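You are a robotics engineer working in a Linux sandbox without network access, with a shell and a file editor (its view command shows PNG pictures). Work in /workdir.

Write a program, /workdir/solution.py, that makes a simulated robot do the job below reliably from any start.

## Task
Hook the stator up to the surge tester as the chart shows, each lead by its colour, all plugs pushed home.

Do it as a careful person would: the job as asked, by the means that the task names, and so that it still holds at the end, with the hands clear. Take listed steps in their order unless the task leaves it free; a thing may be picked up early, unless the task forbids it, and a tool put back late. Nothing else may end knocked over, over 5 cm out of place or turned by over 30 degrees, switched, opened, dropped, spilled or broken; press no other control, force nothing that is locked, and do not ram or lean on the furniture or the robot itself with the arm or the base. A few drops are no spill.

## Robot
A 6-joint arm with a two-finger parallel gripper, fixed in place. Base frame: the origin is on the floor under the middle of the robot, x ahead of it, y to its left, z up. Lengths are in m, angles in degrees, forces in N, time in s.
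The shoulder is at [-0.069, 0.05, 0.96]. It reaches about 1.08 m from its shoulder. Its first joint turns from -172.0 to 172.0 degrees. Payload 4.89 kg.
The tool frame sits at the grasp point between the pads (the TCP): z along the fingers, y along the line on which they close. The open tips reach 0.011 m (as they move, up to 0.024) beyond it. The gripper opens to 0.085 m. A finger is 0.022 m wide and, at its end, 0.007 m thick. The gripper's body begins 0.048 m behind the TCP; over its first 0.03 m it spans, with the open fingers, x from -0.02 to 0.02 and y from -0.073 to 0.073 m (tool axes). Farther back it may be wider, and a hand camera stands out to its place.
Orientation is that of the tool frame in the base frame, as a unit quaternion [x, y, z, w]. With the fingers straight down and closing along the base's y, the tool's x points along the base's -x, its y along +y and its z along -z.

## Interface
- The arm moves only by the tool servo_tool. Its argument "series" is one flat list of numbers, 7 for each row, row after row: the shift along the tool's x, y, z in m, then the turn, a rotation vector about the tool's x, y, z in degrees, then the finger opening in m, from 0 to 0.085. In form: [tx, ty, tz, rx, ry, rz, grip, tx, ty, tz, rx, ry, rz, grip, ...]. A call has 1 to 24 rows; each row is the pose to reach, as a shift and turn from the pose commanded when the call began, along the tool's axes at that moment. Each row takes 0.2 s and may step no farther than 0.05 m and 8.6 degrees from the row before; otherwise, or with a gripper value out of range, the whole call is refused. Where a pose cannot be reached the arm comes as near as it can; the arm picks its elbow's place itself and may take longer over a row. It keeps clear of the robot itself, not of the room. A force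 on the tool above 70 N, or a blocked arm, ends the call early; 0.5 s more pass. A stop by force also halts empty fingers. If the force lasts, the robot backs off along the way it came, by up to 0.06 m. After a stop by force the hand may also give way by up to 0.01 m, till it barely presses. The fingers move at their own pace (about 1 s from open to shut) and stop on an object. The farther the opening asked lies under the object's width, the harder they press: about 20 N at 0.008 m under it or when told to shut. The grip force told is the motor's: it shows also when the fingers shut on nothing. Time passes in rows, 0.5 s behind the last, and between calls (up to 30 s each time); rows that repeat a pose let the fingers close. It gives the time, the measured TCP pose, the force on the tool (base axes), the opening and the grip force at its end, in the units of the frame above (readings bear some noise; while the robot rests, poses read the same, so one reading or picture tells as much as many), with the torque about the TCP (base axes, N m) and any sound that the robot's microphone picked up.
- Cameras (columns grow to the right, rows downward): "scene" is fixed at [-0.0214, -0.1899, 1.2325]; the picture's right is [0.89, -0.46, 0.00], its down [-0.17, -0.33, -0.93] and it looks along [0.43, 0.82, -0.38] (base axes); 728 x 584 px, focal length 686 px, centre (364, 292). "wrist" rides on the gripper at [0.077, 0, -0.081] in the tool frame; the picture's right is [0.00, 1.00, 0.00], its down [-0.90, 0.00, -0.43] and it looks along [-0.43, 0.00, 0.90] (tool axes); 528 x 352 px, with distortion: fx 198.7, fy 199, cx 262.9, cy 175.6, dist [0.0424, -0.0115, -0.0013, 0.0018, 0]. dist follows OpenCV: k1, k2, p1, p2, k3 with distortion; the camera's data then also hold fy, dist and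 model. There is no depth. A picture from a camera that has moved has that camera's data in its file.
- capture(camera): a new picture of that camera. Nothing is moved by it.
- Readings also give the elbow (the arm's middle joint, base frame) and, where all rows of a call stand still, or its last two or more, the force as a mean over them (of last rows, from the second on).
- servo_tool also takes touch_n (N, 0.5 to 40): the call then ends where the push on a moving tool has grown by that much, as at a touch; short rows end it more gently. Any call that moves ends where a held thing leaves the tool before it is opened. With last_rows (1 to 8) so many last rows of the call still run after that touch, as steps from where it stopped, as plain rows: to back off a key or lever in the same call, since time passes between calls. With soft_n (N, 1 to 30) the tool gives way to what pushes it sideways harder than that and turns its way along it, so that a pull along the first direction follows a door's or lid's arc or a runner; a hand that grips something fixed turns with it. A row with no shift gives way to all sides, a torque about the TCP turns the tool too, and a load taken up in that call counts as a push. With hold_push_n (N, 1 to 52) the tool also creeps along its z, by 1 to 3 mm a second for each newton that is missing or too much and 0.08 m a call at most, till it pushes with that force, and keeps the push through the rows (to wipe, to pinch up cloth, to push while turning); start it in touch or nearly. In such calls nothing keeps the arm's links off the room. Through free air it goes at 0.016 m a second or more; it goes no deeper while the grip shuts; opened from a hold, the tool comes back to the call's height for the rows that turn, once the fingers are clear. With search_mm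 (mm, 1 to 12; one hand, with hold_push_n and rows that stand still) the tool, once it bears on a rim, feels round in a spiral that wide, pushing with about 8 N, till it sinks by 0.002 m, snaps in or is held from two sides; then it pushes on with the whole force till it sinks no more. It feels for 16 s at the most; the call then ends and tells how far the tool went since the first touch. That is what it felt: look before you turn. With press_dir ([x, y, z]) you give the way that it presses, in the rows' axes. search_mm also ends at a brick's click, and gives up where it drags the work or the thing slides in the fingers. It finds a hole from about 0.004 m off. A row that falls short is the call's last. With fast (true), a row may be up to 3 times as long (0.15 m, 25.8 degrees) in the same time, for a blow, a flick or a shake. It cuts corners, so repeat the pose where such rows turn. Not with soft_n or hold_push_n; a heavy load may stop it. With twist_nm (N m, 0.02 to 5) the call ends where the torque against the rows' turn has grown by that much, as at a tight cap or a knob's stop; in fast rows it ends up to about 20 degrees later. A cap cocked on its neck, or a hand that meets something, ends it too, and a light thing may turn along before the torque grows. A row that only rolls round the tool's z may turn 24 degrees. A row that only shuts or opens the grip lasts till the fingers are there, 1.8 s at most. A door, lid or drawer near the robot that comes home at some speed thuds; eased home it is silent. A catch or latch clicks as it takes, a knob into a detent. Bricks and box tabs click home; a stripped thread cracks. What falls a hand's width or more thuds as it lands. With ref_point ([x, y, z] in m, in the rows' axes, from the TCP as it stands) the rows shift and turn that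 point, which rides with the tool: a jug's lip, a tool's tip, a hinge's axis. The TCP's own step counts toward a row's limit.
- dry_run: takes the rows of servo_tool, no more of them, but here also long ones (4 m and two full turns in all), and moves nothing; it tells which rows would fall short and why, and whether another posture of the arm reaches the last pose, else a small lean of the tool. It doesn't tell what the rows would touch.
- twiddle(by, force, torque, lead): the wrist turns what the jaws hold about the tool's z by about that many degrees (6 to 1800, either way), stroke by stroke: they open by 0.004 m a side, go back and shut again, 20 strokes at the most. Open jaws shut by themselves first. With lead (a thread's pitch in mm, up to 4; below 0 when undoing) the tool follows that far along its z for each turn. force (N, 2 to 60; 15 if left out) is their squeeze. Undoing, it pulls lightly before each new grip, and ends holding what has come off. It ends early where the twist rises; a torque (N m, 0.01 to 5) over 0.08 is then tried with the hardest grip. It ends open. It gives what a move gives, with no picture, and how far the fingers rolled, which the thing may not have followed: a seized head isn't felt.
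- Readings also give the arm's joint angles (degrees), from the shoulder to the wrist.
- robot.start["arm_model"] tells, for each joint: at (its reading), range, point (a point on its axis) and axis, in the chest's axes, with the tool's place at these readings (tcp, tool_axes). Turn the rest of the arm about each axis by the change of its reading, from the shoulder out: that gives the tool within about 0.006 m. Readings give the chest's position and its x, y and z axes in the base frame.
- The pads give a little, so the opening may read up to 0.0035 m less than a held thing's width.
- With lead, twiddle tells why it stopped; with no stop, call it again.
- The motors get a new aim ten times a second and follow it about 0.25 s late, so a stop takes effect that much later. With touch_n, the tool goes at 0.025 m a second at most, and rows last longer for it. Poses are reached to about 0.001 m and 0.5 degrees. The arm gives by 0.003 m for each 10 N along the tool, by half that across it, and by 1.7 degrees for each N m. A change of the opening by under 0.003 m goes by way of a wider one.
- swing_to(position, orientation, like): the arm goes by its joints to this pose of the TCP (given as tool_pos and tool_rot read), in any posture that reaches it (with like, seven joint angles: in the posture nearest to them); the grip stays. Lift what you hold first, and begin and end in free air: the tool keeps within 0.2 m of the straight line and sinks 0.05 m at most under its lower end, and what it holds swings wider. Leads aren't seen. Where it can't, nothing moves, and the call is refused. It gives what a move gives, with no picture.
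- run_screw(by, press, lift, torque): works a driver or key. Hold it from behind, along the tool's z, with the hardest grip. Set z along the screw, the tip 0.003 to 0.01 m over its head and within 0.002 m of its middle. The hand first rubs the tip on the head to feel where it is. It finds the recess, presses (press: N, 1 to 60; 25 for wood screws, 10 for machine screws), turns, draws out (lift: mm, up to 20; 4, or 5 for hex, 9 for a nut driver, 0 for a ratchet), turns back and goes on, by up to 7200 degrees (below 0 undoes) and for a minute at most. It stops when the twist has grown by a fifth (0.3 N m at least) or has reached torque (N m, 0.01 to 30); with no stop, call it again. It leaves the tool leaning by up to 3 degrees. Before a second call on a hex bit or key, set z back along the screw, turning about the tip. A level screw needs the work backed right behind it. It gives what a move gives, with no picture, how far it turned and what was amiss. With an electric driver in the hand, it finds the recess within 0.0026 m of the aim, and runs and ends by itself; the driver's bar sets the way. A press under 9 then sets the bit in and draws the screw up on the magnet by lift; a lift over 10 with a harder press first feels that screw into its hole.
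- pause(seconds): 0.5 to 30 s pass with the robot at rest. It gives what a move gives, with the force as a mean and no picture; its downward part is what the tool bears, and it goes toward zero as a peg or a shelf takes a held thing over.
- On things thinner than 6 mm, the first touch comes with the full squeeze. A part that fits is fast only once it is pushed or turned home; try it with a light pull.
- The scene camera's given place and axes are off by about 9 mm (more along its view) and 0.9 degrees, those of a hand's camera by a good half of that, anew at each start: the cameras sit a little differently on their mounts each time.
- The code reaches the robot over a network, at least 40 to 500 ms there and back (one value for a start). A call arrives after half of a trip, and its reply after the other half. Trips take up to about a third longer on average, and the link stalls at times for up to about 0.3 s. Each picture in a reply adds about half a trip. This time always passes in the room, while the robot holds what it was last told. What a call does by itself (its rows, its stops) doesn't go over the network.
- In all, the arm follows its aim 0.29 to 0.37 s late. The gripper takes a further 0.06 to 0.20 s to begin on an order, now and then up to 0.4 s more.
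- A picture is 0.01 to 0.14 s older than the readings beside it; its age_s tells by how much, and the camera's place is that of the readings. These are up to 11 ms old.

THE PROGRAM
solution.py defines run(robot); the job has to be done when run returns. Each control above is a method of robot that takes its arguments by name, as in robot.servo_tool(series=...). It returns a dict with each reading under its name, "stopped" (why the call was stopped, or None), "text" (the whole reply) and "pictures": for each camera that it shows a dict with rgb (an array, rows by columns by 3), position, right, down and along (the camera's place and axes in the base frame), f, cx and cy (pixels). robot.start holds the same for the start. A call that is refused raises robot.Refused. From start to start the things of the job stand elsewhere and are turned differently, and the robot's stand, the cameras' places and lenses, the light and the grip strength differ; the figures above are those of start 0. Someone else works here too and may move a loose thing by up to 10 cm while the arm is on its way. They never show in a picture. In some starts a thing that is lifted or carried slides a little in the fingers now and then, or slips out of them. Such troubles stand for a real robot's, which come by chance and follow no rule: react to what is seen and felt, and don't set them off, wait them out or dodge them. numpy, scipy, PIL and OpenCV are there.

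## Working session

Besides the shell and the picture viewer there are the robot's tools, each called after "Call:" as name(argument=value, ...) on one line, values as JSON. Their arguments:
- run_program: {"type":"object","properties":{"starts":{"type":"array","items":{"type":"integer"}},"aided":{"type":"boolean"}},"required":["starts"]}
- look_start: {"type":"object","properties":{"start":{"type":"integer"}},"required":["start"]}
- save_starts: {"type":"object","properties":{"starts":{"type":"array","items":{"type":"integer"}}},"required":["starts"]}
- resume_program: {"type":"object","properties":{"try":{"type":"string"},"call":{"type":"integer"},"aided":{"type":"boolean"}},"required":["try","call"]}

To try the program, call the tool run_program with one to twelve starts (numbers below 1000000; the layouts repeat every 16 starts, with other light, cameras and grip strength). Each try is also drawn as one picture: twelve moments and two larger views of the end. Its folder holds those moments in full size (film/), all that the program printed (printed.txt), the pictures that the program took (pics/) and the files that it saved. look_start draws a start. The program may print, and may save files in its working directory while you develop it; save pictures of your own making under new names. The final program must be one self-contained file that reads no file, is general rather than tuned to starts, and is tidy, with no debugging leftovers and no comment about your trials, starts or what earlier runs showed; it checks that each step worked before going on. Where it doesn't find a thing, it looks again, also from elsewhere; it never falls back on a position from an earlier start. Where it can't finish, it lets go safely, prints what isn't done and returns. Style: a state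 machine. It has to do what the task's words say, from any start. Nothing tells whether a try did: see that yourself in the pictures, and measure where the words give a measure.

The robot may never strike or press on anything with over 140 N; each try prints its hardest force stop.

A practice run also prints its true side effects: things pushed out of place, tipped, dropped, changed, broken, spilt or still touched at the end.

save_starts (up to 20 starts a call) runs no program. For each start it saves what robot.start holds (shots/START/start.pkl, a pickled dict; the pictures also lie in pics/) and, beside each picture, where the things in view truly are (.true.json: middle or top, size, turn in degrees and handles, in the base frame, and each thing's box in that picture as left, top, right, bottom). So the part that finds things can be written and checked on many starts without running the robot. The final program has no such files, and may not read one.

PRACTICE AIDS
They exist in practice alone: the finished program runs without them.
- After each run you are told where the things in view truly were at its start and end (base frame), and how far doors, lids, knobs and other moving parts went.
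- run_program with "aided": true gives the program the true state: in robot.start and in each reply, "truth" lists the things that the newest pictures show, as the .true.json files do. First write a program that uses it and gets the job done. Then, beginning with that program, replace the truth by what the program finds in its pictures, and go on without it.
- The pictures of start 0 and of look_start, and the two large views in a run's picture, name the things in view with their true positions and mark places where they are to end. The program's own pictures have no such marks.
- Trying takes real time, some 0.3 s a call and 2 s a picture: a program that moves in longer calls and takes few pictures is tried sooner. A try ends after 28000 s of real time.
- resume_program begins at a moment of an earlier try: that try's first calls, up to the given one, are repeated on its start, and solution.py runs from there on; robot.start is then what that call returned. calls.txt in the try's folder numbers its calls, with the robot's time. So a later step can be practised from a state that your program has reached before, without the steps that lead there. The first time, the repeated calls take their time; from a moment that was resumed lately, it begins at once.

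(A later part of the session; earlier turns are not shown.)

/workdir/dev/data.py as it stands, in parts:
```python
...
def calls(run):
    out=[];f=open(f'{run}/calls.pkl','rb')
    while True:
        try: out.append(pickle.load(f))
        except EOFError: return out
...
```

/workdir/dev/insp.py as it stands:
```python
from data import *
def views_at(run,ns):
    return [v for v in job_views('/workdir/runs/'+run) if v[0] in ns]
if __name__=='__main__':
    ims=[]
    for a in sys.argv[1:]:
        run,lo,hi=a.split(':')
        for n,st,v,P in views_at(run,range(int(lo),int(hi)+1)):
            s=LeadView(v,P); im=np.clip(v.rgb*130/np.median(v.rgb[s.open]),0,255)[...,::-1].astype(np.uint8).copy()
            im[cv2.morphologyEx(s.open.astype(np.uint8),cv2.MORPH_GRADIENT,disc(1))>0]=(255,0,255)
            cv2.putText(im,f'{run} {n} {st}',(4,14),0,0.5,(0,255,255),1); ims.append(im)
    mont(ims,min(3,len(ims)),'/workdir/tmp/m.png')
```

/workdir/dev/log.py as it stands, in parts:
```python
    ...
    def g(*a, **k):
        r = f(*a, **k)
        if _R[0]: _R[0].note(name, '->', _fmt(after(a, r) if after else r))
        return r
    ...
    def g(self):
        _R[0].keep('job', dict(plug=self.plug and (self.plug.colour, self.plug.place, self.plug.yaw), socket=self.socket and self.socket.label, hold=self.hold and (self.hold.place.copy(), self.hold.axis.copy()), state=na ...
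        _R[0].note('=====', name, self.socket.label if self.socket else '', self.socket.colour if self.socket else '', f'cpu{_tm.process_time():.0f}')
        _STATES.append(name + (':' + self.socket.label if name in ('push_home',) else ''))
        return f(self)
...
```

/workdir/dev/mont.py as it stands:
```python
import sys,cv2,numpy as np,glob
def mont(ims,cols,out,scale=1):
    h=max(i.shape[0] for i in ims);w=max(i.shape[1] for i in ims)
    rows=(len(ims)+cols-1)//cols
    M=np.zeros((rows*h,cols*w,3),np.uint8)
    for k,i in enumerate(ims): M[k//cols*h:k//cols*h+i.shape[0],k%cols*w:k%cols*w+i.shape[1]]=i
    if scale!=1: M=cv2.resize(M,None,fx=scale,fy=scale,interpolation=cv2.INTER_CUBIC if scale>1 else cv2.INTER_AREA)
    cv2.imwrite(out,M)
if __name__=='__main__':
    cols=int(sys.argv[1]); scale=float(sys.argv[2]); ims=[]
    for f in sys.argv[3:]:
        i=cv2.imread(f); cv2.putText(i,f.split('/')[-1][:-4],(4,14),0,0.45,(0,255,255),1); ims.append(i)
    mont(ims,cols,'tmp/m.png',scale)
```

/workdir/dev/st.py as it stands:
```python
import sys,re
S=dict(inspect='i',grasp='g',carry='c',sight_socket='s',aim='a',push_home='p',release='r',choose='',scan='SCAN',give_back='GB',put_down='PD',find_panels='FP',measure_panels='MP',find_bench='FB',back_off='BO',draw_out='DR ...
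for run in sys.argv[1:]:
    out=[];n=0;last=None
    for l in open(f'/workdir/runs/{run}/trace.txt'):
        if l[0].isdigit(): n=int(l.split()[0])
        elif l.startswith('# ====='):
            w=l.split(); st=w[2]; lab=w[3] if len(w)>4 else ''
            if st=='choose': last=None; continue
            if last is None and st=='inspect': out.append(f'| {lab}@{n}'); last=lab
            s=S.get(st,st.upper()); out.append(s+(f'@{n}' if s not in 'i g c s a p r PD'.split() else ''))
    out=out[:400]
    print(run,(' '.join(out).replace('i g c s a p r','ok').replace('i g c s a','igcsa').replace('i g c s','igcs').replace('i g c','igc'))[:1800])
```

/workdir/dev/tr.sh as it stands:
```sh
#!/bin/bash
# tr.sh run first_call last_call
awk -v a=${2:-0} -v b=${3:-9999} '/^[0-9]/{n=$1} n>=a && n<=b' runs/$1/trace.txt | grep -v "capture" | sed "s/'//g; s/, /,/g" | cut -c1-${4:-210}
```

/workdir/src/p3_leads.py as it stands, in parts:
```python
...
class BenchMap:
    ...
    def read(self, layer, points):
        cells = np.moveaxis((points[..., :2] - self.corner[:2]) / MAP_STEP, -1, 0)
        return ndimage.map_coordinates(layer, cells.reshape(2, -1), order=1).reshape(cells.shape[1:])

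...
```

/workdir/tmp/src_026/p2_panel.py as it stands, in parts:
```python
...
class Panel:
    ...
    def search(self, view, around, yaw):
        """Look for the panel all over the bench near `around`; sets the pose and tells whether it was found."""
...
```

Call:
run_program(starts=[140,160,163,164,165,166,167,168,169,172])

```text
start 140: the program ran to its end; ended at 1191 s after 587 calls; force stops 0; side effects: none; picture: runs/028_start140/film.png
truly, at the start (base frame, m): red test lead middle [0.349, 0.592, 0.743]; red test plug middle [0.349, 0.85, 0.746], turned 3.0 degrees; red test plug middle [0.349, 0.334, 0.746], turned 7.0 degrees; yellow test lead middle [0.443, 0.521, 0.744]; yellow test plug middle [0.457, 0.777, 0.746], turned -13.0 degrees; yellow test plug middle [0.438, 0.264, 0.746], turned 173.0 degrees; blue test lead middle [0.31, 0.523, 0.743]; blue test plug middle [0.318, 0.78, 0.746], turned 0.0 degrees; blue test plug middle [0.3, 0.265, 0.746], turned 169.0 degrees; black test lead middle [0.434, 0.685, 0.743]; black test plug middle [0.45, 0.941, 0.746], turned 1.0 degrees; black test plug middle [0.363, 0.442, 0.746], turned 141.0 degrees; green test lead middle [0.473, 0.607, 0.743]; green test plug middle [0.474, 0.864, 0.746], turned 4.0 degrees; green test plug middle [0.471, 0.349, 0.746], turned 6.0 degrees
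truly, at the end (base frame, m): red test lead middle [0.38, 0.621, 0.757]; red test plug middle [0.491, 0.794, 0.78], turned -79.0 degrees; red test plug middle [0.488, 0.472, 0.78], turned 91.0 degrees; yellow test lead middle [0.401, 0.561, 0.754]; yellow test plug middle [0.495, 0.755, 0.78], turned 92.0 degrees; yellow test plug middle [0.485, 0.392, 0.78], turned 117.0 degrees; blue test lead middle [0.363, 0.623, 0.759]; blue test plug middle [0.5, 0.715, 0.78], turned -80.0 degrees; blue test plug middle [0.49, 0.552, 0.78], turned -93.0 degrees; black test lead middle [0.376, 0.578, 0.762]; black test plug middle [0.505, 0.675, 0.78], turned 97.0 degrees; black test plug middle [0.487, 0.432, 0.78], turned -92.0 degrees; green test lead middle [0.373, 0.575, 0.763]; green test plug middle [0.509, 0.636, 0.78], turned -83.0 degrees; green test plug middle [0.489, 0.512, 0.78], turned -94.0 degrees; stator contact block middle [0.595, 0.468, 0.831], turned -92.0 degrees
All ten plugs are home.
10 seated; {'scan': 2, 'inspect': 27, 'draw_out': 9, 'put_down': 3, 'give_back': 1, 'check': 2, 'reseat': 1} pushes 10 last finish

start 160: the program ran to its end; ended at 830 s after 425 calls; force stops 0; side effects: none; picture: runs/028_start160/film.png
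truly, at the start (base frame, m): red test lead middle [0.297, 0.558, 0.743]; red test plug middle [0.296, 0.816, 0.746], turned 3.0 degrees; red test plug middle [0.298, 0.3, 0.746], turned 7.0 degrees; yellow test lead middle [0.374, 0.655, 0.743]; yellow test plug middle [0.395, 0.909, 0.746], turned -7.0 degrees; yellow test plug middle [0.358, 0.4, 0.746], turned 170.0 degrees; blue test lead middle [0.266, 0.575, 0.743]; blue test plug middle [0.262, 0.833, 0.746], turned 3.0 degrees; blue test plug middle [0.269, 0.317, 0.746], turned 172.0 degrees; black test lead middle [0.449, 0.467, 0.743]; black test plug middle [0.423, 0.723, 0.746], turned 8.0 degrees; black test plug middle [0.474, 0.21, 0.746], turned 172.0 degrees; green test lead middle [0.366, 0.652, 0.744]; green test plug middle [0.439, 0.898, 0.746], turned 167.0 degrees; green test plug middle [0.318, 0.401, 0.746], turned -3.0 degrees; surge tester middle [0.562, 0.677, 0.803], turned -90.0 degrees
truly, at the end (base frame, m): red test lead middle [0.359, 0.58, 0.759]; red test plug middle [0.466, 0.758, 0.78], turned 76.0 degrees; red test plug middle [0.454, 0.415, 0.78], turned 100.0 degrees; yellow test lead middle [0.384, 0.531, 0.762]; yellow test plug middle [0.465, 0.718, 0.78], turned -81.0 degrees; yellow test plug middle [0.465, 0.336, 0.78], turned -82.0 degrees; blue test lead middle [0.327, 0.571, 0.759]; blue test plug middle [0.465, 0.678, 0.78], turned -83.0 degrees; blue test plug middle [0.443, 0.494, 0.78], turned 98.0 degrees; black test lead middle [0.351, 0.497, 0.756]; black test plug middle [0.465, 0.638, 0.78], turned -90.0 degrees; black test plug middle [0.46, 0.375, 0.78], turned -87.0 degrees; green test lead middle [0.329, 0.546, 0.762]; green test plug middle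 [0.465, 0.598, 0.78], turned 88.0 degrees; green test plug middle [0.448, 0.454, 0.78], turned -82.0 degrees; stator contact block middle [0.56, 0.43, 0.831], turned -82.0 degrees
All ten plugs are home.
10 seated; {'scan': 1, 'inspect': 13, 'draw_out': 2, 'reseat': 2, 'put_down': 1, 'check': 2} pushes 10 last finish

start 163: the program ran to its end; ended at 683 s after 337 calls; force stops 0; side effects: none; picture: runs/028_start163/film.png
truly, at the start (base frame, m): red test lead middle [0.396, 0.66, 0.743]; red test plug middle [0.412, 0.917, 0.746], turned 2.0 degrees; red test plug middle [0.377, 0.402, 0.746], turned 23.0 degrees; yellow test lead middle [0.467, 0.572, 0.743]; yellow test plug middle [0.471, 0.83, 0.746], turned 1.0 degrees; yellow test plug middle [0.462, 0.314, 0.746], turned 176.0 degrees; blue test lead middle [0.341, 0.521, 0.743]; blue test plug middle [0.342, 0.779, 0.746], turned 2.0 degrees; blue test plug middle [0.338, 0.263, 0.746], turned 172.0 degrees; black test lead middle [0.511, 0.504, 0.743]; black test plug middle [0.498, 0.762, 0.746], turned 4.0 degrees; black test plug middle [0.522, 0.247, 0.746], turned 170.0 degrees; green test lead middle [0.406, 0.579, 0.743]; green test plug middle [0.338, 0.822, 0.746], turned 31.0 degrees; green test plug middle [0.423, 0.323, 0.746], turned -179.0 degrees; small rotor middle [0.51, 0.125, 0.807], turned -90.0 degrees
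truly, at the end (base frame, m): red test lead middle [0.462, 0.612, 0.763]; red test plug middle [0.555, 0.749, 0.78], turned 91.0 degrees; red test plug middle [0.563, 0.428, 0.78], turned 78.0 degrees; yellow test lead middle [0.45, 0.532, 0.756]; yellow test plug middle [0.553, 0.709, 0.78], turned 72.0 degrees; yellow test plug middle [0.547, 0.35, 0.78], turned -103.0 degrees; blue test lead middle [0.433, 0.59, 0.762]; blue test plug middle [0.551, 0.669, 0.78], turned -88.0 degrees; blue test plug middle [0.58, 0.506, 0.78], turned -102.0 degrees; black test lead middle [0.439, 0.509, 0.753]; black test plug middle [0.55, 0.629, 0.78], turned -89.0 degrees; black test plug middle [0.555, 0.389, 0.78], turned -103.0 degrees; green test lead middle [0.448, 0.558, 0.76]; green test plug middle [0.548, 0.589, 0.78], turned -94.0 degrees; green test plug middle [0.572, 0.467, 0.78], turned 79.0 degrees; stator contact block middle [0.668, 0.406, 0.831], turned -102.0 degrees
All ten plugs are home.
10 seated; {'scan': 1, 'inspect': 11, 'check': 1} pushes 10 last finish

start 164: the program ran to its end; ended at 983 s after 474 calls; force stops 0; side effects: none; picture: runs/028_start164/film.png
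truly, at the start (base frame, m): red test lead middle [0.551, -0.289, 0.743]; red test plug middle [0.552, -0.031, 0.746], turned 2.0 degrees; red test plug middle [0.548, -0.547, 0.746], turned 9.0 degrees; yellow test lead middle [0.653, -0.179, 0.743]; yellow test plug middle [0.631, 0.078, 0.746], turned 5.0 degrees; yellow test plug middle [0.669, -0.437, 0.746], turned 177.0 degrees; blue test lead middle [0.58, -0.387, 0.744]; blue test plug middle [0.517, -0.137, 0.746], turned 13.0 degrees; blue test plug middle [0.641, -0.638, 0.746], turned -167.0 degrees; black test lead middle [0.698, -0.346, 0.743]; black test plug middle [0.661, -0.091, 0.746], turned 10.0 degrees; black test plug middle [0.733, -0.602, 0.746], turned 174.0 degrees; green test lead middle [0.635, -0.277, 0.743]; green test plug middle [0.591, -0.022, 0.746], turned 13.0 degrees; green test plug middle [0.68, -0.531, 0.746], turned 128.0 degrees
truly, at the end (base frame, m): red test lead middle [0.637, -0.237, 0.76]; red test plug middle [0.757, -0.08, 0.78], turned 82.0 degrees; red test plug middle [0.74, -0.407, 0.78], turned 82.0 degrees; yellow test lead middle [0.645, -0.292, 0.757]; yellow test plug middle [0.754, -0.12, 0.78], turned -90.0 degrees; yellow test plug middle [0.726, -0.486, 0.78], turned -104.0 degrees; blue test lead middle [0.627, -0.253, 0.757]; blue test plug middle [0.752, -0.16, 0.78], turned -94.0 degrees; blue test plug middle [0.755, -0.329, 0.78], turned -102.0 degrees; black test lead middle [0.627, -0.299, 0.756]; black test plug middle [0.75, -0.2, 0.78], turned -93.0 degrees; black test plug middle [0.733, -0.447, 0.78], turned -106.0 degrees; green test lead middle [0.635, -0.256, 0.76]; green test plug middle [0.748, -0.24, 0.78], turned -94.0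 degrees; green test plug middle [0.747, -0.368, 0.78], turned -116.0 degrees; stator contact block middle [0.846, -0.427, 0.831], turned -100.0 degrees
All ten plugs are home.
10 seated; {'scan': 1, 'inspect': 18, 'tow': 3, 'draw_out': 1, 'check': 2, 'reseat': 1} pushes 10 last finish

start 165: the program ran to its end; ended at 941 s after 415 calls; force stops 0; side effects: none; picture: runs/028_start165/film.png
truly, at the start (base frame, m): red test lead middle [0.344, -0.526, 0.744]; red test plug middle [0.513, -0.333, 0.746], turned -40.0 degrees; red test plug middle [0.17, -0.713, 0.747], turned 160.0 degrees; yellow test lead middle [0.466, -0.561, 0.743]; yellow test plug middle [0.647, -0.381, 0.746], turned -41.0 degrees; yellow test plug middle [0.281, -0.733, 0.747], turned -63.0 degrees; blue test lead middle [0.29, -0.589, 0.744]; blue test plug middle [0.477, -0.413, 0.746], turned 136.0 degrees; blue test plug middle [0.107, -0.769, 0.746], turned -42.0 degrees; black test lead middle [0.358, -0.741, 0.743]; black test plug middle [0.544, -0.562, 0.746], turned -44.0 degrees; black test plug middle [0.173, -0.921, 0.746], turned 130.0 degrees; green test lead middle [0.396, -0.61, 0.744]; green test plug middle [0.609, -0.471, 0.746], turned -71.0 degrees; green test plug middle [0.197, -0.772, 0.746], turned 126.0 degrees
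truly, at the end (base frame, m): red test lead middle [0.372, -0.622, 0.757]; red test plug middle [0.562, -0.575, 0.78], turned -120.0 degrees; red test plug middle [0.313, -0.782, 0.78], turned 48.0 degrees; yellow test lead middle [0.33, -0.661, 0.754]; yellow test plug middle [0.541, -0.609, 0.78], turned -113.0 degrees; yellow test plug middle [0.259, -0.841, 0.78], turned 52.0 degrees; blue test lead middle [0.34, -0.611, 0.758]; blue test plug middle [0.52, -0.643, 0.78], turned -148.0 degrees; blue test plug middle [0.367, -0.723, 0.78], turned 53.0 degrees; black test lead middle [0.325, -0.688, 0.785]; black test plug middle [0.499, -0.677, 0.78], turned -130.0 degrees; black test plug middle [0.285, -0.811, 0.78], turned -118.0 degrees; green test lead middle [0.344, -0.625, 0.757]; green test plug middle [0.478, -0.711, 0.78], turned -121.0 degrees; green test plug middle [0.34, -0.753, 0.78], turned -133.0 degrees; stator contact block middle [0.391, -0.855, 0.831], turned -133.0 degrees
All ten plugs are home.
10 seated; {'scan': 2, 'inspect': 15, 'draw_out': 1, 'put_down': 1, 'tow': 1, 'reseat': 1, 'check': 1} pushes 10 last finish

start 166: the program ran to its end; ended at 724 s after 368 calls; force stops 0; side effects: none; picture: runs/028_start166/film.png
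truly, at the start (base frame, m): red test lead middle [0.368, 0.535, 0.743]; red test plug middle [0.38, 0.794, 0.746], turned -3.0 degrees; red test plug middle [0.358, 0.277, 0.746], turned 12.0 degrees; yellow test lead middle [0.369, 0.553, 0.744]; yellow test plug middle [0.327, 0.805, 0.746], turned -173.0 degrees; yellow test plug middle [0.401, 0.3, 0.746], turned 7.0 degrees; blue test lead middle [0.318, 0.472, 0.743]; blue test plug middle [0.323, 0.729, 0.746], turned 4.0 degrees; blue test plug middle [0.304, 0.214, 0.746], turned 175.0 degrees; black test lead middle [0.455, 0.51, 0.743]; black test plug middle [0.426, 0.766, 0.746], turned 9.0 degrees; black test plug middle [0.483, 0.253, 0.746], turned 173.0 degrees; green test lead middle [0.41, 0.405, 0.743]; green test plug middle [0.433, 0.66, 0.746], turned -15.0 degrees; green test plug middle [0.42, 0.148, 0.746], turned 156.0 degrees; stator contact block middle [0.638, 0.303, 0.831], turned -98.0 degrees
truly, at the end (base frame, m): red test lead middle [0.41, 0.481, 0.759]; red test plug middle [0.489, 0.644, 0.78], turned 98.0 degrees; red test plug middle [0.532, 0.318, 0.78], turned 82.0 degrees; yellow test lead middle [0.409, 0.418, 0.756]; yellow test plug middle [0.49, 0.604, 0.78], turned 83.0 degrees; yellow test plug middle [0.521, 0.239, 0.78], turned 83.0 degrees; blue test lead middle [0.386, 0.475, 0.759]; blue test plug middle [0.492, 0.564, 0.78], turned -87.0 degrees; blue test plug middle [0.544, 0.397, 0.78], turned -99.0 degrees; black test lead middle [0.418, 0.433, 0.755]; black test plug middle [0.494, 0.524, 0.78], turned -91.0 degrees; black test plug middle [0.527, 0.278, 0.78], turned 92.0 degrees; green test lead middle [0.417, 0.401, 0.759]; green test plug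 middle [0.495, 0.484, 0.78], turned -13.0 degrees; green test plug middle [0.538, 0.358, 0.78], turned -98.0 degrees; stator contact block middle [0.638, 0.303, 0.831], turned -98.0 degrees
All ten plugs are home.
10 seated; {'scan': 1, 'inspect': 13, 'put_down': 1, 'check': 1} pushes 10 last finish

start 167: the program ran to its end; ended at 2523 s after 1180 calls; force stops 1, the hardest at 127 N; side effects: none; picture: runs/028_start167/film.png
truly, at the start (base frame, m): red test lead middle [0.308, 0.47, 0.743]; red test plug middle [0.295, 0.728, 0.746], turned 6.0 degrees; red test plug middle [0.321, 0.212, 0.746], turned 9.0 degrees; yellow test lead middle [0.44, 0.678, 0.743]; yellow test plug middle [0.451, 0.935, 0.746], turned 0.0 degrees; yellow test plug middle [0.428, 0.42, 0.746], turned 173.0 degrees; blue test lead middle [0.251, 0.585, 0.743]; blue test plug middle [0.26, 0.843, 0.746], turned 0.0 degrees; blue test plug middle [0.241, 0.327, 0.746], turned 169.0 degrees; black test lead middle [0.383, 0.548, 0.743]; black test plug middle [0.398, 0.806, 0.746], turned -3.0 degrees; black test plug middle [0.366, 0.29, 0.746], turned 168.0 degrees; green test lead middle [0.415, 0.503, 0.743]; green test plug middle [0.405, 0.759, 0.746], turned 11.0 degrees; green test plug middle [0.401, 0.245, 0.746], turned 116.0 degrees; stator contact block middle [0.576, 0.399, 0.831], turned -99.0 degrees
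truly, at the end (base frame, m): red test lead middle [0.308, 0.47, 0.743]; red test plug middle [0.294, 0.728, 0.746], turned 7.0 degrees; red test plug middle [0.321, 0.212, 0.746], turned 9.0 degrees; yellow test lead middle [0.339, 0.524, 0.753]; yellow test plug middle [0.397, 0.725, 0.747], turned 134.0 degrees; yellow test plug middle [0.459, 0.336, 0.78], turned 82.0 degrees; blue test lead middle [0.251, 0.585, 0.743]; blue test plug middle [0.26, 0.843, 0.746], turned 0.0 degrees; blue test plug middle [0.241, 0.327, 0.746], turned 169.0 degrees; black test lead middle [0.363, 0.55, 0.743]; black test plug middle [0.385, 0.774, 0.747], turned -56.0 degrees; black test plug middle [0.371, 0.301, 0.747], turned 173.0 degrees; green test lead middle [0.376, 0.458, 0.745]; green test plug middle [0.312, 0.707, 0.747], turned 19.0 degrees; green test plug middle [0.399, 0.203, 0.747], turned 175.0 degrees; small rotor middle [0.41, 0.125, 0.807], turned -90.0 degrees
Not done: red plug in A, red plug in U, yellow plug in B, blue plug in C, blue plug in W, black plug in SENSE, black plug in TH, green plug in EARTH, green plug in FRAME
1 seated; {'scan': 3, 'inspect': 73, 'put_down': 1, 'tow': 2, 'lost': 1, 'postpone': 10, 'check': 1} pushes 1 last finish

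start 168: the program ran to its end; ended at 875 s after 393 calls; force stops 0; side effects: none; picture: runs/028_start168/film.png
truly, at the start (base frame, m): red test lead middle [0.361, 0.415, 0.743]; red test plug middle [0.336, 0.672, 0.746], turned 8.0 degrees; red test plug middle [0.385, 0.158, 0.746], turned 12.0 degrees; yellow test lead middle [0.448, 0.415, 0.744]; yellow test plug middle [0.424, 0.669, 0.747], turned 175.0 degrees; yellow test plug middle [0.475, 0.162, 0.746], turned 6.0 degrees; blue test lead middle [0.304, 0.539, 0.743]; blue test plug middle [0.302, 0.797, 0.746], turned 3.0 degrees; blue test plug middle [0.306, 0.281, 0.746], turned 172.0 degrees; black test lead middle [0.458, 0.552, 0.743]; black test plug middle [0.45, 0.81, 0.746], turned 0.0 degrees; black test plug middle [0.485, 0.297, 0.747], turned -158.0 degrees; green test lead middle [0.407, 0.459, 0.743]; green test plug middle [0.379, 0.715, 0.746], turned 8.0 degrees; green test plug middle [0.432, 0.202, 0.746], turned 174.0 degrees; stator contact block middle [0.598, 0.367, 0.831], turned -89.0 degrees
truly, at the end (base frame, m): red test lead middle [0.385, 0.504, 0.757]; red test plug middle [0.484, 0.693, 0.78], turned -74.0 degrees; red test plug middle [0.49, 0.366, 0.78], turned 96.0 degrees; yellow test lead middle [0.401, 0.452, 0.756]; yellow test plug middle [0.495, 0.655, 0.78], turned -74.0 degrees; yellow test plug middle [0.491, 0.286, 0.78], turned -94.0 degrees; blue test lead middle [0.366, 0.53, 0.758]; blue test plug middle [0.505, 0.616, 0.78], turned 99.0 degrees; blue test plug middle [0.49, 0.446, 0.78], turned -98.0 degrees; black test lead middle [0.399, 0.46, 0.759]; black test plug middle [0.515, 0.577, 0.78], turned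 -78.0 degrees; black test plug middle [0.491, 0.326, 0.78], turned -90.0 degrees; green test lead middle [0.409, 0.463, 0.757]; green test plug middle [0.525, 0.539, 0.78], turned -75.0 degrees; green test plug middle [0.49, 0.405, 0.78], turned 93.0 degrees; stator contact block middle [0.598, 0.367, 0.831], turned -89.0 degrees
All ten plugs are home.
10 seated; {'scan': 1, 'inspect': 13, 'draw_out': 1, 'put_down': 1, 'check': 2, 'reseat': 1} pushes 10 last finish

start 169: the program ran to its end; ended at 713 s after 358 calls; force stops 0; side effects: none; picture: runs/028_start169/film.png
truly, at the start (base frame, m): red test lead middle [0.346, 0.67, 0.743]; red test plug middle [0.36, 0.926, 0.746], turned 0.0 degrees; red test plug middle [0.316, 0.417, 0.747], turned -7.0 degrees; yellow test lead middle [0.416, 0.542, 0.743]; yellow test plug middle [0.417, 0.799, 0.746], turned 2.0 degrees; yellow test plug middle [0.413, 0.284, 0.746], turned 177.0 degrees; blue test lead middle [0.33, 0.476, 0.743]; blue test plug middle [0.329, 0.722, 0.746], turned -25.0 degrees; blue test plug middle [0.377, 0.226, 0.746], turned 149.0 degrees; black test lead middle [0.471, 0.515, 0.743]; black test plug middle [0.485, 0.773, 0.746], turned -2.0 degrees; black test plug middle [0.454, 0.258, 0.746], turned 164.0 degrees; green test lead middle [0.379, 0.568, 0.743]; green test plug middle [0.381, 0.826, 0.746], turned 2.0 degrees; green test plug middle [0.388, 0.311, 0.746], turned 164.0 degrees; small rotor middle [0.46, 0.125, 0.807], turned -90.0 degrees
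truly, at the end (base frame, m): red test lead middle [0.414, 0.598, 0.76]; red test plug middle [0.523, 0.743, 0.78], turned 88.0 degrees; red test plug middle [0.52, 0.423, 0.78], turned 70.0 degrees; yellow test lead middle [0.405, 0.54, 0.761]; yellow test plug middle [0.52, 0.703, 0.78], turned -91.0 degrees; yellow test plug middle [0.492, 0.348, 0.78], turned -118.0 degrees; blue test lead middle [0.411, 0.563, 0.761]; blue test plug middle [0.517, 0.664, 0.78], turned 88.0 degrees; blue test plug middle [0.547, 0.498, 0.78], turned -110.0 degrees; black test lead middle [0.419, 0.516, 0.759]; black test plug middle [0.514, 0.624, 0.78], turned -95.0 degrees; black test plug middle [0.506, 0.386, 0.78], turned -113.0 degrees; green test lead middle [0.401, 0.553, 0.759]; green test plug middle [0.511, 0.584, 0.78], turned 83.0 degrees; green test plug middle [0.533, 0.461, 0.78], turned 91.0 degrees; stator contact block middle [0.62, 0.387, 0.831], turned -110.0 degrees
All ten plugs are home.
10 seated; {'scan': 1, 'inspect': 11, 'draw_out': 1, 'check': 1} pushes 10 last finish

start 172: the program ran to its end; ended at 1072 s after 545 calls; force stops 0; side effects: none; picture: runs/028_start172/film.png
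truly, at the start (base frame, m): red test lead middle [0.349, 0.592, 0.743]; red test plug middle [0.349, 0.85, 0.746], turned 3.0 degrees; red test plug middle [0.349, 0.334, 0.746], turned 7.0 degrees; yellow test lead middle [0.443, 0.521, 0.744]; yellow test plug middle [0.457, 0.777, 0.746], turned -13.0 degrees; yellow test plug middle [0.438, 0.264, 0.746], turned 173.0 degrees; blue test lead middle [0.31, 0.523, 0.743]; blue test plug middle [0.318, 0.78, 0.746], turned 0.0 degrees; blue test plug middle [0.3, 0.265, 0.746], turned 169.0 degrees; black test lead middle [0.434, 0.685, 0.743]; black test plug middle [0.45, 0.941, 0.746], turned 1.0 degrees; black test plug middle [0.363, 0.442, 0.746], turned 141.0 degrees; green test lead middle [0.473, 0.607, 0.743]; green test plug middle [0.474, 0.864, 0.746], turned 4.0 degrees; green test plug middle [0.471, 0.349, 0.746], turned 6.0 degrees; stator contact block middle [0.595, 0.468, 0.831], turned -92.0 degrees
truly, at the end (base frame, m): red test lead middle [0.379, 0.627, 0.757]; red test plug middle [0.49, 0.794, 0.78], turned -61.0 degrees; red test plug middle [0.488, 0.472, 0.78], turned 133.0 degrees; yellow test lead middle [0.395, 0.563, 0.755]; yellow test plug middle [0.495, 0.755, 0.78], turned -73.0 degrees; yellow test plug middle [0.485, 0.392, 0.78], turned -93.0 degrees; blue test lead middle [0.369, 0.61, 0.759]; blue test plug middle [0.5, 0.715, 0.779], turned 79.0 degrees; blue test plug middle [0.49, 0.551, 0.78], turned -109.0 degrees; black test lead middle [0.431, 0.607, 0.759]; black test plug middle [0.505, 0.675, 0.78], turned -84.0 degrees; black test plug middle [0.487, 0.432, 0.78], turned 88.0 degrees; green test lead middle [0.375, 0.605, 0.756]; green test plug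 middle [0.509, 0.636, 0.78], turned -83.0 degrees; green test plug middle [0.489, 0.512, 0.78], turned -96.0 degrees; stator contact block middle [0.595, 0.468, 0.831], turned -92.0 degrees
All ten plugs are home.
10 seated; {'scan': 1, 'inspect': 22, 'draw_out': 6, 'put_down': 3, 'tow': 1, 'check': 2, 'reseat': 1} pushes 10 last finish
```

```bash
cd /workdir && python3 dev/st.py 028_start167 | cut -c1-900; grep -n "stopped" runs/028_start167/trace.txt | grep -v "changed by as much\|it sank" | cut -c1-260 | head -20
```

```text
028_start167 FB@0 FP@0 MP@3 SCAN@17 | V@23 i g PD ok | EARTH@74 i g TOW@89 i g TOW@120 i igc LOST@158 SCAN@164 | FRAME@171 i g i g i g i g i g i g i g POST@275 | TH@275 i g i g i g i g i g i g i g POST@380 | B@380 i g i g i g i g i g i g i g POST@484 | SENSE@484 i g i g i g i g i g i g i g POST@586 | U@586 i g i g i g i g i g i g i g POST@691 | EARTH@691 i g i g i g i g POST@747 | A@747 i g i g i g i g i g i g i g POST@848 | W@848 i g i g i g i g i g i g i g POST@955 | C@955 i g i g i g i g i g i g i g POST@1060 CHECK@1060 SCAN@1068 | FRAME@1075 i g i g i g i g i g i g i g POST@1179 FINISH@1179
240:158 t296.4 r13 {'touch_n': 4} p[0.4344, 0.651, 0.7766] F[0.7, -0.9, -0.1] w0.0 g0.1 {'stopped': 'stopped in row 1: the force on the tool passed its limit at '}
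```

View /workdir/runs/028_start167/film.png

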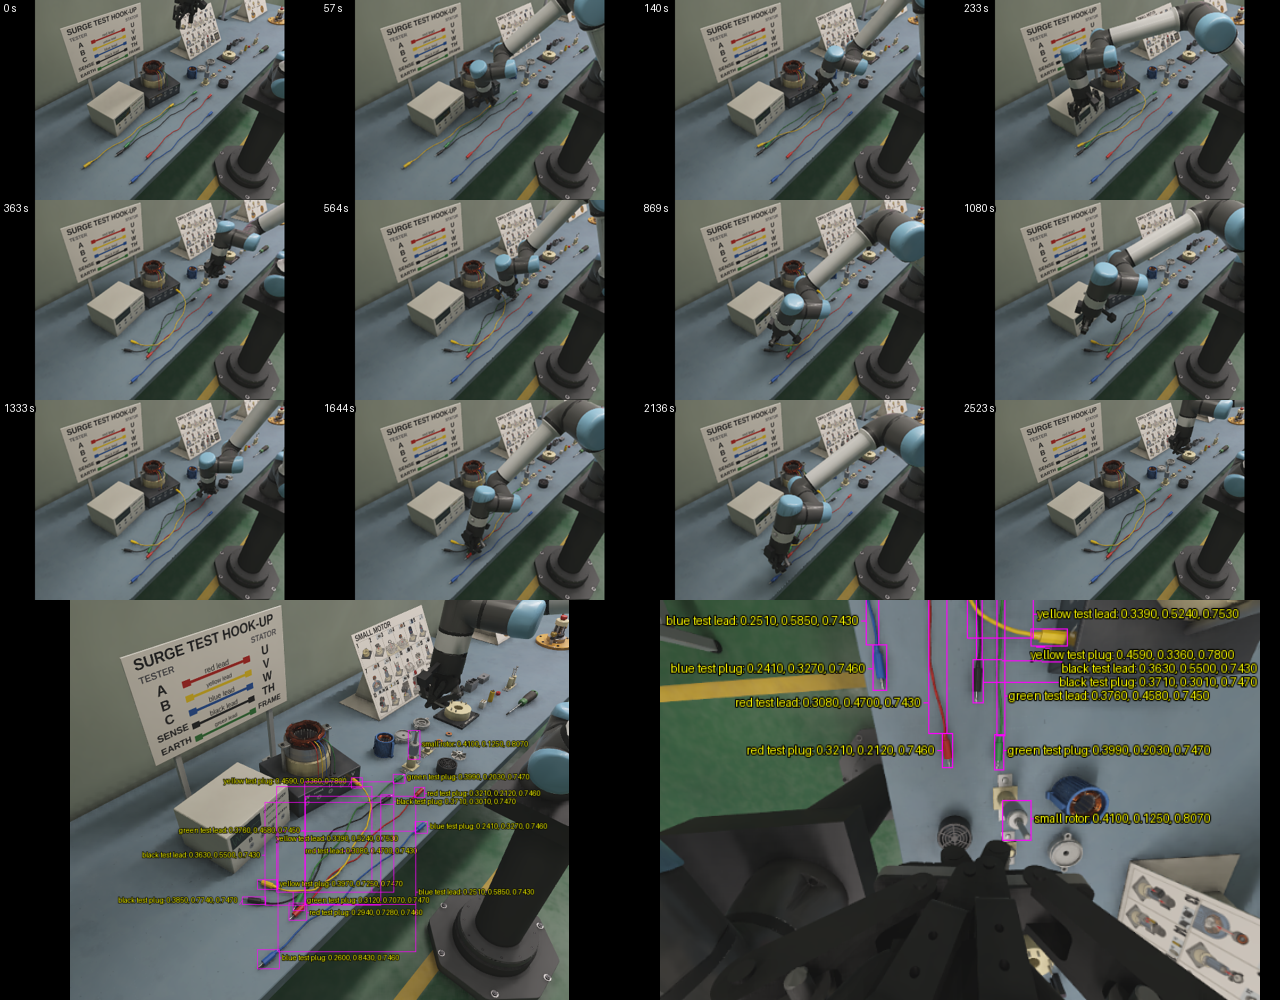

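```bash
cd /workdir && dev/tr.sh 028_start167 138 200 190; dev/py - <<'E'
import sys; sys.path.insert(0,'dev')
from data import *
C=calls('runs/028_start167')
for c in C:
    if c[0] in (157,158) and c[1]!='keep': print(c[0],c[3]['text'][:900]); print(np.round(np.reshape(c[2]['series'],(-1,7))[:3],4))
E
```

```text
138 t263.6 r4  p[0.3751,0.5217,0.8413] F[0.7,-0.1,-0.6] w0.0137 g0.0 
# replace_plug -> green@[0.3451,0.6785,0.7465] y98.6 p0.0
# ===== inspect EARTH green cpu13
139 t264.8 r2  p[0.375,0.5213,0.9027] F[0.3,-0.3,0.4] w0.0137 g0.1 
140 t266.6 r5  p[0.284,0.6885,0.9038] F[-0.2,0.0,-0.3] w0.0294 g0.1 
141 t270.5 r2 {touch_n: 8} p[0.2914,0.6905,0.8244] F[-0.2,0.2,-0.3] w0.0294 g0.0 
# loose_plugs -> [green@[0.403,0.6792,0.7465] y77.1 p0.0 c17]
# replace_plug -> green@[0.403,0.6792,0.7465] y77.1 p0.0 c17
# ===== inspect EARTH green cpu13
143 t272.1 r2  p[0.2885,0.6895,0.8999] F[0.0,-0.8,-0.4] w0.0294 g0.1 
144 t273.5 r3  p[0.3564,0.7136,0.9023] F[-0.4,0.0,0.4] w0.0294 g0.0 
145 t277.3 r2 {touch_n: 8} p[0.3571,0.7129,0.8259] F[0.8,1.0,-0.5] w0.0294 g0.1 
# loose_plugs -> [green@[0.403,0.6791,0.7465] y77.3 p-0.0 c17]
# replace_plug -> green@[0.403,0.6791,0.7465] y77.3 p-0.0 c17
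# grasp -> pinch P[0.4009,0.6694,0.7668] y77 t20 w24 cr4.08
# ===== grasp EARTH green cpu13
147 t278.9 r2  p[0.3579,0.7123,0.9049] F[0.7,-0.3,-1.1] w0.0294 g0.0 
148 t280.5 r4  p[0.4071,0.6692,0.902] F[-0.5,-0.2,-0.3] w0.0237 g0.1 
149 t284.6 r3 {touch_n: 8} p[0.4067,0.6683,0.8186] F[1.0,-0.2,0.0] w0.0237 g0.1 
# grasp -> pinch P[0.4008,0.6695,0.7668] y77 t20 w24 cr4.09
151 t286.8 r2 {touch_n: 4} p[0.4056,0.6687,0.7929] F[0.6,0.3,-0.2] w0.0237 g0.0 
152 t287.8 r1 {touch_n: 4} p[0.4071,0.6685,0.7908] F[0.1,0.7,-0.6] w0.0237 g0.1 
153 t288.8 r1 {touch_n: 4} p[0.4064,0.6675,0.7917] F[0.3,-0.1,0.5] w0.0237 g0.0 
154 t290.4 r4 {touch_n: 3} p[0.4057,0.6677,0.7752] F[0.1,0.9,-0.1] w0.0237 g0.1 
155 t292.6 r8 {touch_n: 2} p[0.4058,0.6677,0.7691] F[0.5,0.4,0.9] w0.0241 g0.4 {stopped: stopped in row 8: the force on the tool changed by as much a}
156 t293.6 r1  p[0.4061,0.668,0.7693] F[-0.4,-0.3,0.5] w0.0236 g0.1 
# touch_down -> -0.0001
157 t295.3 r3  p[0.406,0.668,0.7694] F[-0.5,0.5,0.4] w0.0127 g25.9 
# ===== carry EARTH green cpu14
# way_round -> [P[0.3944,0.554,0.8832] y9 t31]
158 t296.4 r13 {touch_n: 4} p[0.4344,0.651,0.7766] F[0.7,-0.9,-0.1] w0.0 g0.1 {stopped: stopped in row 1: the force on the tool passed its limit at }
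# ===== lost EARTH green cpu14
159 t302.6 r3  p[0.4345,0.6507,0.7751] F[0.0,-0.0,0.0] w0.0 g0.0 
160 t304.2 r4  p[0.4343,0.6488,0.8423] F[0.1,-0.1,-0.2] w0.0 g0.1 
161 t305.4 r2  p[0.4338,0.65,0.9036] F[-1.0,1.5,0.0] w0.0 g0.1 
162 t308.4 r11  p[0.4468,0.6415,0.9017] F[0.4,-0.3,-0.4] w0.0 g0.0 
163 t310.4 r1 {touch_n: 8} p[0.4465,0.6416,0.8738] F[-0.2,0.0,-0.6] w0.0 g0.1 
# is_in_place -> True
# fit_seated_plug -> [red,0.0,0.0]
# judge -> [A,True]
# fit_seated_plug -> [yellow,0.0087,0.0364]
# judge -> [B,True]
# fit_seated_plug -> [blue,0.0,0.0]
# judge -> [C,False]
# fit_seated_plug -> [black,-0.0024,0.3077]
# judge -> [SENSE,False]
# fit_seated_plug -> [green,0.0,0.0]
# judge -> [EARTH,True]
# ===== scan EARTH green cpu14
165 t311.8 r1  p[0.4455,0.6427,0.9017] F[0.0,0.5,0.1] w0.0 g0.1 
166 t313.6 r5  p[0.361,0.8132,0.9587] F[-0.2,-0.5,-0.2] w0.0 g0.1 
168 t315.9 r6  p[0.364,0.596,0.9636] F[0.7,-0.9,-0.6] w0.0 g0.1 
170 t318.1 r6  p[0.3508,0.3569,0.9555] F[0.2,-0.3,0.0] w0.0 g0.0 
# loose_plugs -> [red@[0.2941,0.7271,0.7465] y92.5 p0.0 c90,red@[0.3208,0.2158,0.7465] y272.3 p-0.0 c90]
# loose_plugs -> [yellow@[0.3951,0.7255,0.7465] y20.1 p-0.0 c90]
# loose_plugs -> [green@[0.3996,0.2062,0.7465] y265.9 p-0.0 c90,green@[0.313,0.7058,0.7465] y109.9 p0.0 c90]
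# loose_plugs -> [blue@[0.2411,0.3305,0.7465] y267.7 p-0.0 c90,blue@[0.2599,0.8426,0.7465] y87.3 p-0.0 c90,blue@[0.5086,0.0971,0.7465] y308.2 p0.0 c26]
# loose_plugs -> [black@[0.3711,0.3045,0.7465] y264.2 p-0.0 c90,black@[0.383,0.7748,0.7465] y33.9 p-0.0 c90]
# clutter -> 731
# ===== choose EARTH green cpu18
# ===== inspect FRAME green cpu18
172 t325.3 r12  p[0.3304,0.2004,0.908] F[0.3,0.7,0.6] w0.0 g0.0 
173 t327.9 r2 {touch_n: 8} p[0.33,0.2,0.8604] F[-0.2,-0.5,0.3] w0.0 g0.1 
# loose_plugs -> [green@[0.3993,0.2059,0.7465] y265.7 p-0.0 c22]
# replace_plug -> green@[0.3993,0.2059,0.7465] y265.7 p-0.0 c22
# grasp -> pinch P[0.4,0.2157,0.7668] y266 t20 w24 cr0.00
# ===== grasp FRAME green cpu18
175 t329.5 r2  p[0.3307,0.2006,0.9017] F[0.0,-0.1,0.4] w0.0 g0.0 
176 t330.9 r3  p[0.4047,0.2138,0.9033] F[0.7,0.2,-0.3] w0.0 g0.0 
177 t335.0 r3 {touch_n: 8} p[0.4066,0.2145,0.8185] F[-0.4,-0.3,-0.5] w0.0 g0.0 
# grasp -> pinch P[0.4003,0.2151,0.7668] y265 t20 w24 cr0.00
179 t337.2 r2 {touch_n: 4} p[0.4057,0.215,0.7925] F[0.4,0.7,-0.8] w0.0 g0.0 
180 t338.2 r1 {touch_n: 4} p[0.4062,0.2142,0.7905] F[0.2,0.9,-0.1] w0.0 g0.2 
181 t339.2 r1 {touch_n: 4} p[0.4064,0.214,0.7916] F[-0.2,0.4,-0.1] w0.0 g0.0 
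182 t340.8 r4 {touch_n: 3} p[0.4043,0.2134,0.7749] F[-0.3,0.1,-0.2] w0.0 g0.2 
183 t343.2 r8 {touch_n: 2} p[0.4058,0.2152,0.765] F[-0.1,-0.5,0.3] w0.0 g0.0 
184 t344.2 r1  p[0.4057,0.2153,0.7659] F[-0.6,-0.3,-0.8] w0.0 g0.1 
# touch_down -> -0.0042
185 t350.4 r3  p[0.4057,0.2153,0.7659] F[-0.1,0.0,-0.0] w0.0 g0.1 
186 t356.6 r3  p[0.4057,0.2153,0.7659] F[0.1,-0.1,0.0] w0.0 g0.0 
187 t358.2 r4  p[0.4053,0.2148,0.8414] F[-0.3,-0.7,0.5] w0.0 g0.0 
# ===== inspect FRAME green cpu18
188 t359.4 r2  p[0.4066,0.2136,0.9039] F[-0.2,-0.6,0.8] w0.0004 g0.0 
189 t360.8 r3  p[0.3295,0.1997,0.9052] F[0.0,0.3,0.3] w0.0004 g0.1 
190 t363.4 r2 {touch_n: 8} p[0.3306,0.2007,0.859] F[-0.4,0.5,0.3] w0.0013 g0.1 
# loose_plugs -> [green@[0.3992,0.2059,0.7465] y265.9 p-0.0 c22]
# replace_plug -> green@[0.3992,0.2059,0.7465] y265.9 p-0.0 c22
# grasp -> pinch P[0.3999,0.2158,0.7668] y266 t20 w24 cr0.00
# ===== grasp FRAME green cpu18
192 t365.0 r2  p[0.332,0.2002,0.9028] F[0.6,0.2,0.0] w0.0013 g0.0 
193 t366.6 r4  p[0.405,0.2161,0.8999] F[-0.2,0.8,0.2] w0.0013 g0.1 
194 t370.6 r3 {touch_n: 8} p[0.4053,0.2157,0.8221] F[0.1,0.2,0.7] w0.0011 g0.0 
# grasp -> pinch P[0.4,0.2153,0.7668] y265 t20 w24 cr0.00
196 t372.9 r2 {touch_n: 4} p[0.4056,0.2139,0.7893] F[-0.5,-0.6,0.6] w0.0011 g0.0 
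197 t373.9 r1 {touch_n: 4} p[0.4046,0.2132,0.7911] F[0.6,0.3,-0.2] w0.0011 g0.0 
198 t374.9 r1 {touch_n: 4} p[0.4054,0.2141,0.7922] F[0.0,-0.2,-0.4] w0.0011 g0.0 
199 t376.5 r4 {touch_n: 3} p[0.4056,0.2141,0.7756] F[-1.0,-0.2,-0.5] w0.0021 g0.0 
200 t378.9 r8 {touch_n: 2} p[0.4049,0.2135,0.7668] F[0.2,0.1,-0.9] w0.0021 g0.1 
157 time_s: 295.3
tool_pos: [0.406, 0.668, 0.7694]
tool_rot: [-0.61, 0.773, 0.106, 0.139]
force: [-1.1, -0.1, 0.0]
mean force: [-0.46, 0.47, 0.39]
wrist_torque: [0.02, -0.01, -0.02]
grip_width: 0.0127
grip_force: 25.9
joint angles: [49.5, 45.4, 0.0, 93.0, 156.6, 81.4, -25.6]
elbow: [0.2529, 0.2347, 1.2588]
joints allow a turn about the tool's z of: [200.0, -150.0]
chest position: [-0.0001, -0.0001, 0.9601]
chest axes: [[1.0, 0.0, 0.0], [0.0, 1.0, 0.0], [0.0, 0.0, 1.0]]
[[0. 0. 0. 0. 0. 0. 0.]
 [0. 0. 0. 0. 0. 0. 0.]
 [0. 0. 0. 0. 0. 0. 0.]]
158 time_s: 296.4
tool_pos: [0.4344, 0.651, 0.7766]
tool_rot: [-0.556, 0.803, 0.019, 0.216]
force: [0.7, -0.9, -0.1]
wrist_torque: [0.11, 0.09, 0.09]
grip_width: 0.0
grip_force: 0.1
joint angles: [51.5, 45.6, 0.0, 95.2, 165.3, 95.0, -19.0]
elbow: [0.2419, 0.241, 1.2558]
joints allow a turn about the tool's z of: [190.0, -150.0]
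chest position: [0.0006, -0.0008, 0.9599]
chest axes: [[1.0, -0.0001, -0.0007], [0.0001, 1.0, 0.0007], [0.0007, -0.0007, 1.0]]
stops so far: 1, the hardest at 127 N
stopped in row 1: the force on the tool passed its limit at 127 N (the readings are from after the stop); the commanded pose is now the measured one
[[-0.0064 -0.0001 -0.0174  0.      0.      0.      0.    ]
 [-0.0127 -0.0002 -0.0347  0.      0.      0.      0.    ]
 [-0.0191 -0.0003 -0.0521  0.      0.      0.      0.    ]]
```

```bash
cd /workdir && dev/py dev/insp.py 028_start167:140:182
```

```text
(no output)
```

View /workdir/tmp/m.png

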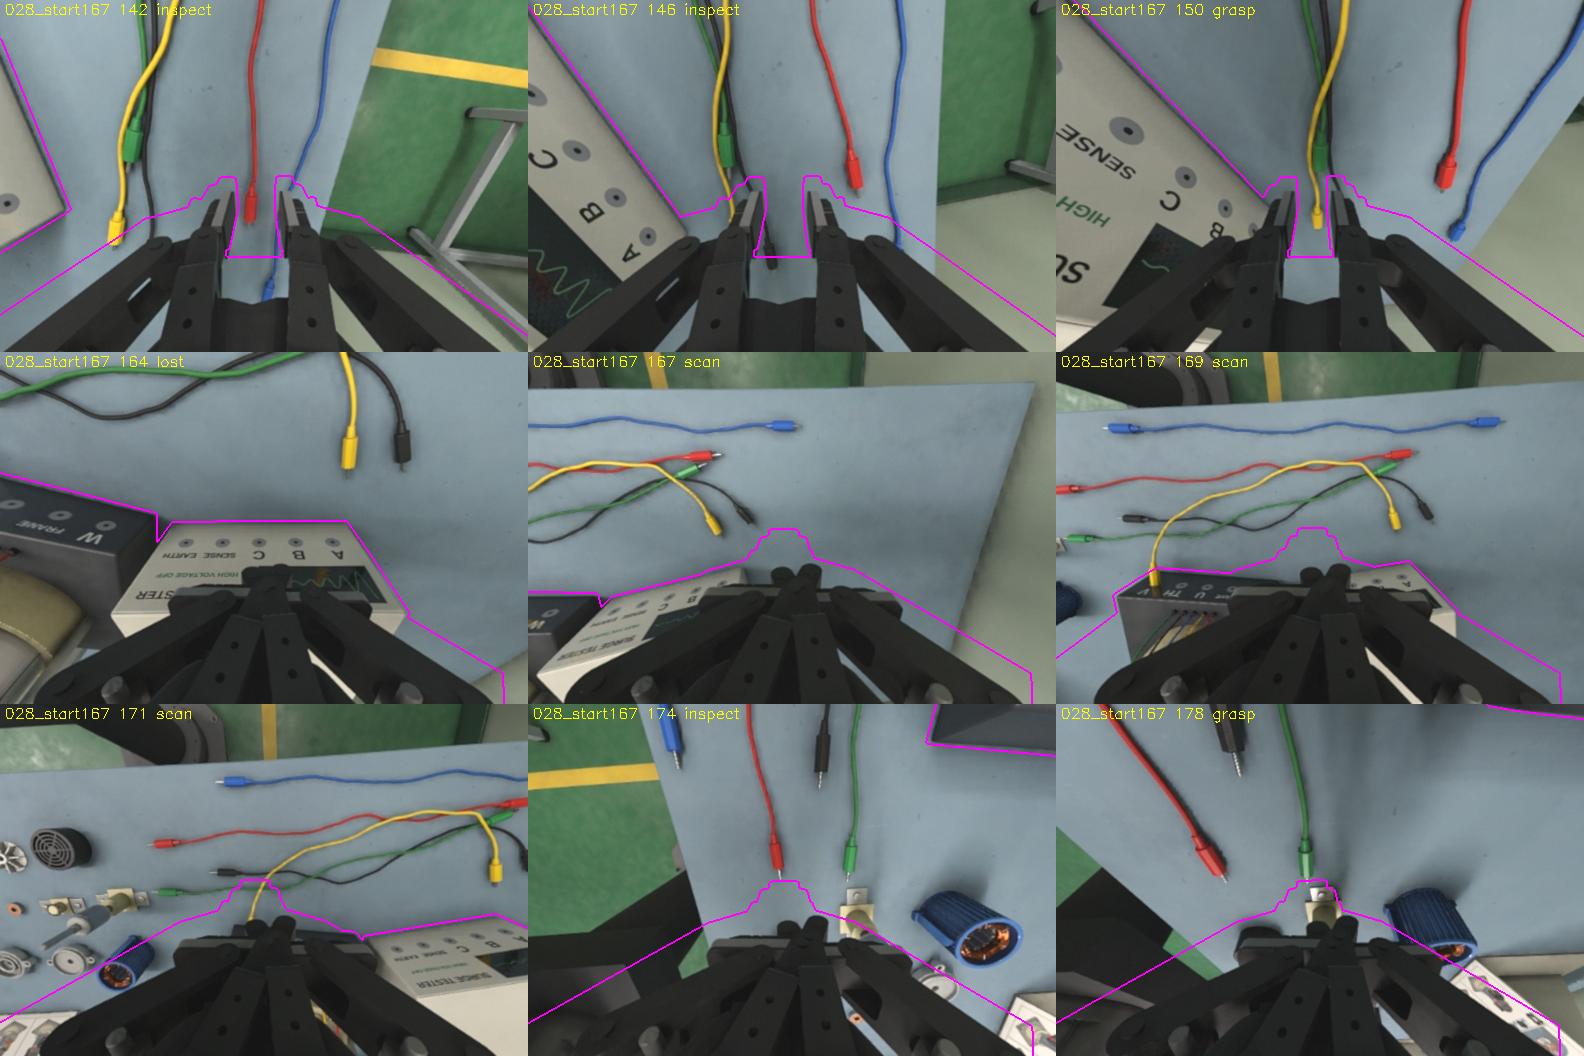

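```bash
cd /workdir && cat > dev/crowd.py <<'E'
import re,glob,sys,collections,numpy as np
rows=[]
for run in sorted(glob.glob('runs/02[0-9]_start*')+glob.glob('runs/03*_start*')):
    if len(sys.argv)>1 and not any(a in run for a in sys.argv[1:]): continue
    try: L=open(run+'/trace.txt').read()
    except: continue
    S=re.split(r'# ===== ',L)
    for i,s in enumerate(S[:-3]):
        if not s.startswith('grasp'): continue
        m=re.findall(r'grasp -> pinch .* cr([\d.]+)',s); t=re.search(r'touch_down -> (\S+)\n(\d+) .*F\[(.*?)\] w(\S+) g(\S+)',s)
        if not m or not t or ('167' in run and int(t[2])>160): continue
        nxt=[x.split()[0] for x in S[i+1:i+6]]
        out='ok' if nxt[:4]==['carry','sight_socket','aim','push_home'] else next((n for n in nxt if n not in('carry','sight_socket','aim')),'?')
        if out=='put_down' and nxt[0]=='put_down': out='shallow'
        rows.append((float(m[-1]),out,run[5:],int(t[2]),float(t[4]),np.linalg.norm(eval(t[3]))))
for lo,hi in ((0,.05),(.05,.3),(.3,.7),(.7,1.2),(1.2,2),(2,3),(3,99)):
    R=[r for r in rows if lo<=r[0]<hi]; print(lo,hi,len(R),dict(collections.Counter(r[1] for r in R)),'F>3:',sum(r[5]>3 for r in R))
print([(r[2],r[3],r[0]) for r in rows if r[1]=='lost'])
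E
python3 dev/crowd.py; grep -n "w0.012[0-9] g" runs/028_start167/trace.txt | head -5 | cut -c1-120; sed -n 150,160p runs/028_start167/calls.txt | cut -c1-150
cp solution.py tmp/solution_028.py
cat > solution.py <<'E'
import numpy as np
def show(t,d): print(t,d['time_s'],d['tool_pos'],d.get('mean force',d['force']),d['wrist_torque'],d['grip_width'],d['grip_force'],d['stopped'])
def run(robot):
    show('start',robot.start)
    show('shut',robot.servo_tool(series=[0,0,0,0,0,0,0]*3))
    for i in range(4): show('rest',robot.servo_tool(series=[0,0,0,0,0,0,0]*2))
    robot.capture(camera='wrist')
    show('lift',robot.servo_tool(series=[-0.0064,0,-0.0174,0,0,0,0,-0.0127,0,-0.0347,0,0,0,0,-0.0191,0,-0.0521,0,0,0,0],touch_n=4))
    robot.capture(camera='wrist')
E
```

```text
0 0.05 394 {'ok': 369, 'finish': 1, 'give_back': 13, 'start_over': 3, 'shallow': 2, 'tow': 1, 'lost': 2, '?': 2, 'inspect': 1} F>3: 1
0.05 0.3 118 {'ok': 109, 'lost': 2, '?': 1, 'give_back': 2, 'shallow': 4} F>3: 1
0.3 0.7 82 {'ok': 71, 'tow': 2, 'give_back': 4, 'inspect': 3, 'shallow': 2} F>3: 0
0.7 1.2 35 {'ok': 26, 'inspect': 2, 'start_over': 1, 'give_back': 2, 'tow': 2, 'shallow': 2} F>3: 1
1.2 2 50 {'ok': 27, 'tow': 9, 'give_back': 5, 'shallow': 6, 'lost': 1, 'inspect': 2} F>3: 3
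2 3 46 {'shallow': 18, 'ok': 21, 'tow': 5, 'inspect': 1, 'lost': 1} F>3: 3
3 99 51 {'ok': 12, 'shallow': 11, 'tow': 25, 'inspect': 1, 'give_back': 1, 'lost': 1} F>3: 1
[('022_start68', 131, 0.0), ('022_start68', 163, 0.14), ('022_start69', 400, 0.19), ('022_start72', 241, 0.0), ('022_start72', 291, 1.38), ('026_start132', 474, 2.35), ('028_start167', 157, 4.09)]
58:37 t62.0 r3  p[0.434, 0.432, 0.7731] F[-1.1, -0.3, 2.2] w0.0121 g25.3 
62:38 t68.5 r8 {'touch_n': 4} p[0.3476, 0.5043, 0.7917] F[0.8, -0.4, 0.4] w0.0121 g25.9 
63:39 t70.7 r7 {'touch_n': 2.5} p[0.3483, 0.5048, 0.7735] F[-0.7, 0.0, -1.1] w0.0121 g25.6 
88:56 t100.5 r3  p[0.3516, 0.4939, 0.7671] F[-0.0, 0.1, 0.1] w0.0128 g25.8 
91:57 t109.8 r18 {'touch_n': 4} p[0.3631, 0.3505, 0.8837] F[0.6, 0.3, -0.4] w0.0128 g25.6 
150 284.7 s capture
151 286.8 s servo_tool
152 287.8 s servo_tool
153 288.8 s servo_tool
154 290.4 s servo_tool
155 292.6 s servo_tool
156 293.6 s servo_tool
157 295.3 s servo_tool
158 296.4 s servo_tool
159 302.6 s servo_tool
160 304.2 s servo_tool
```

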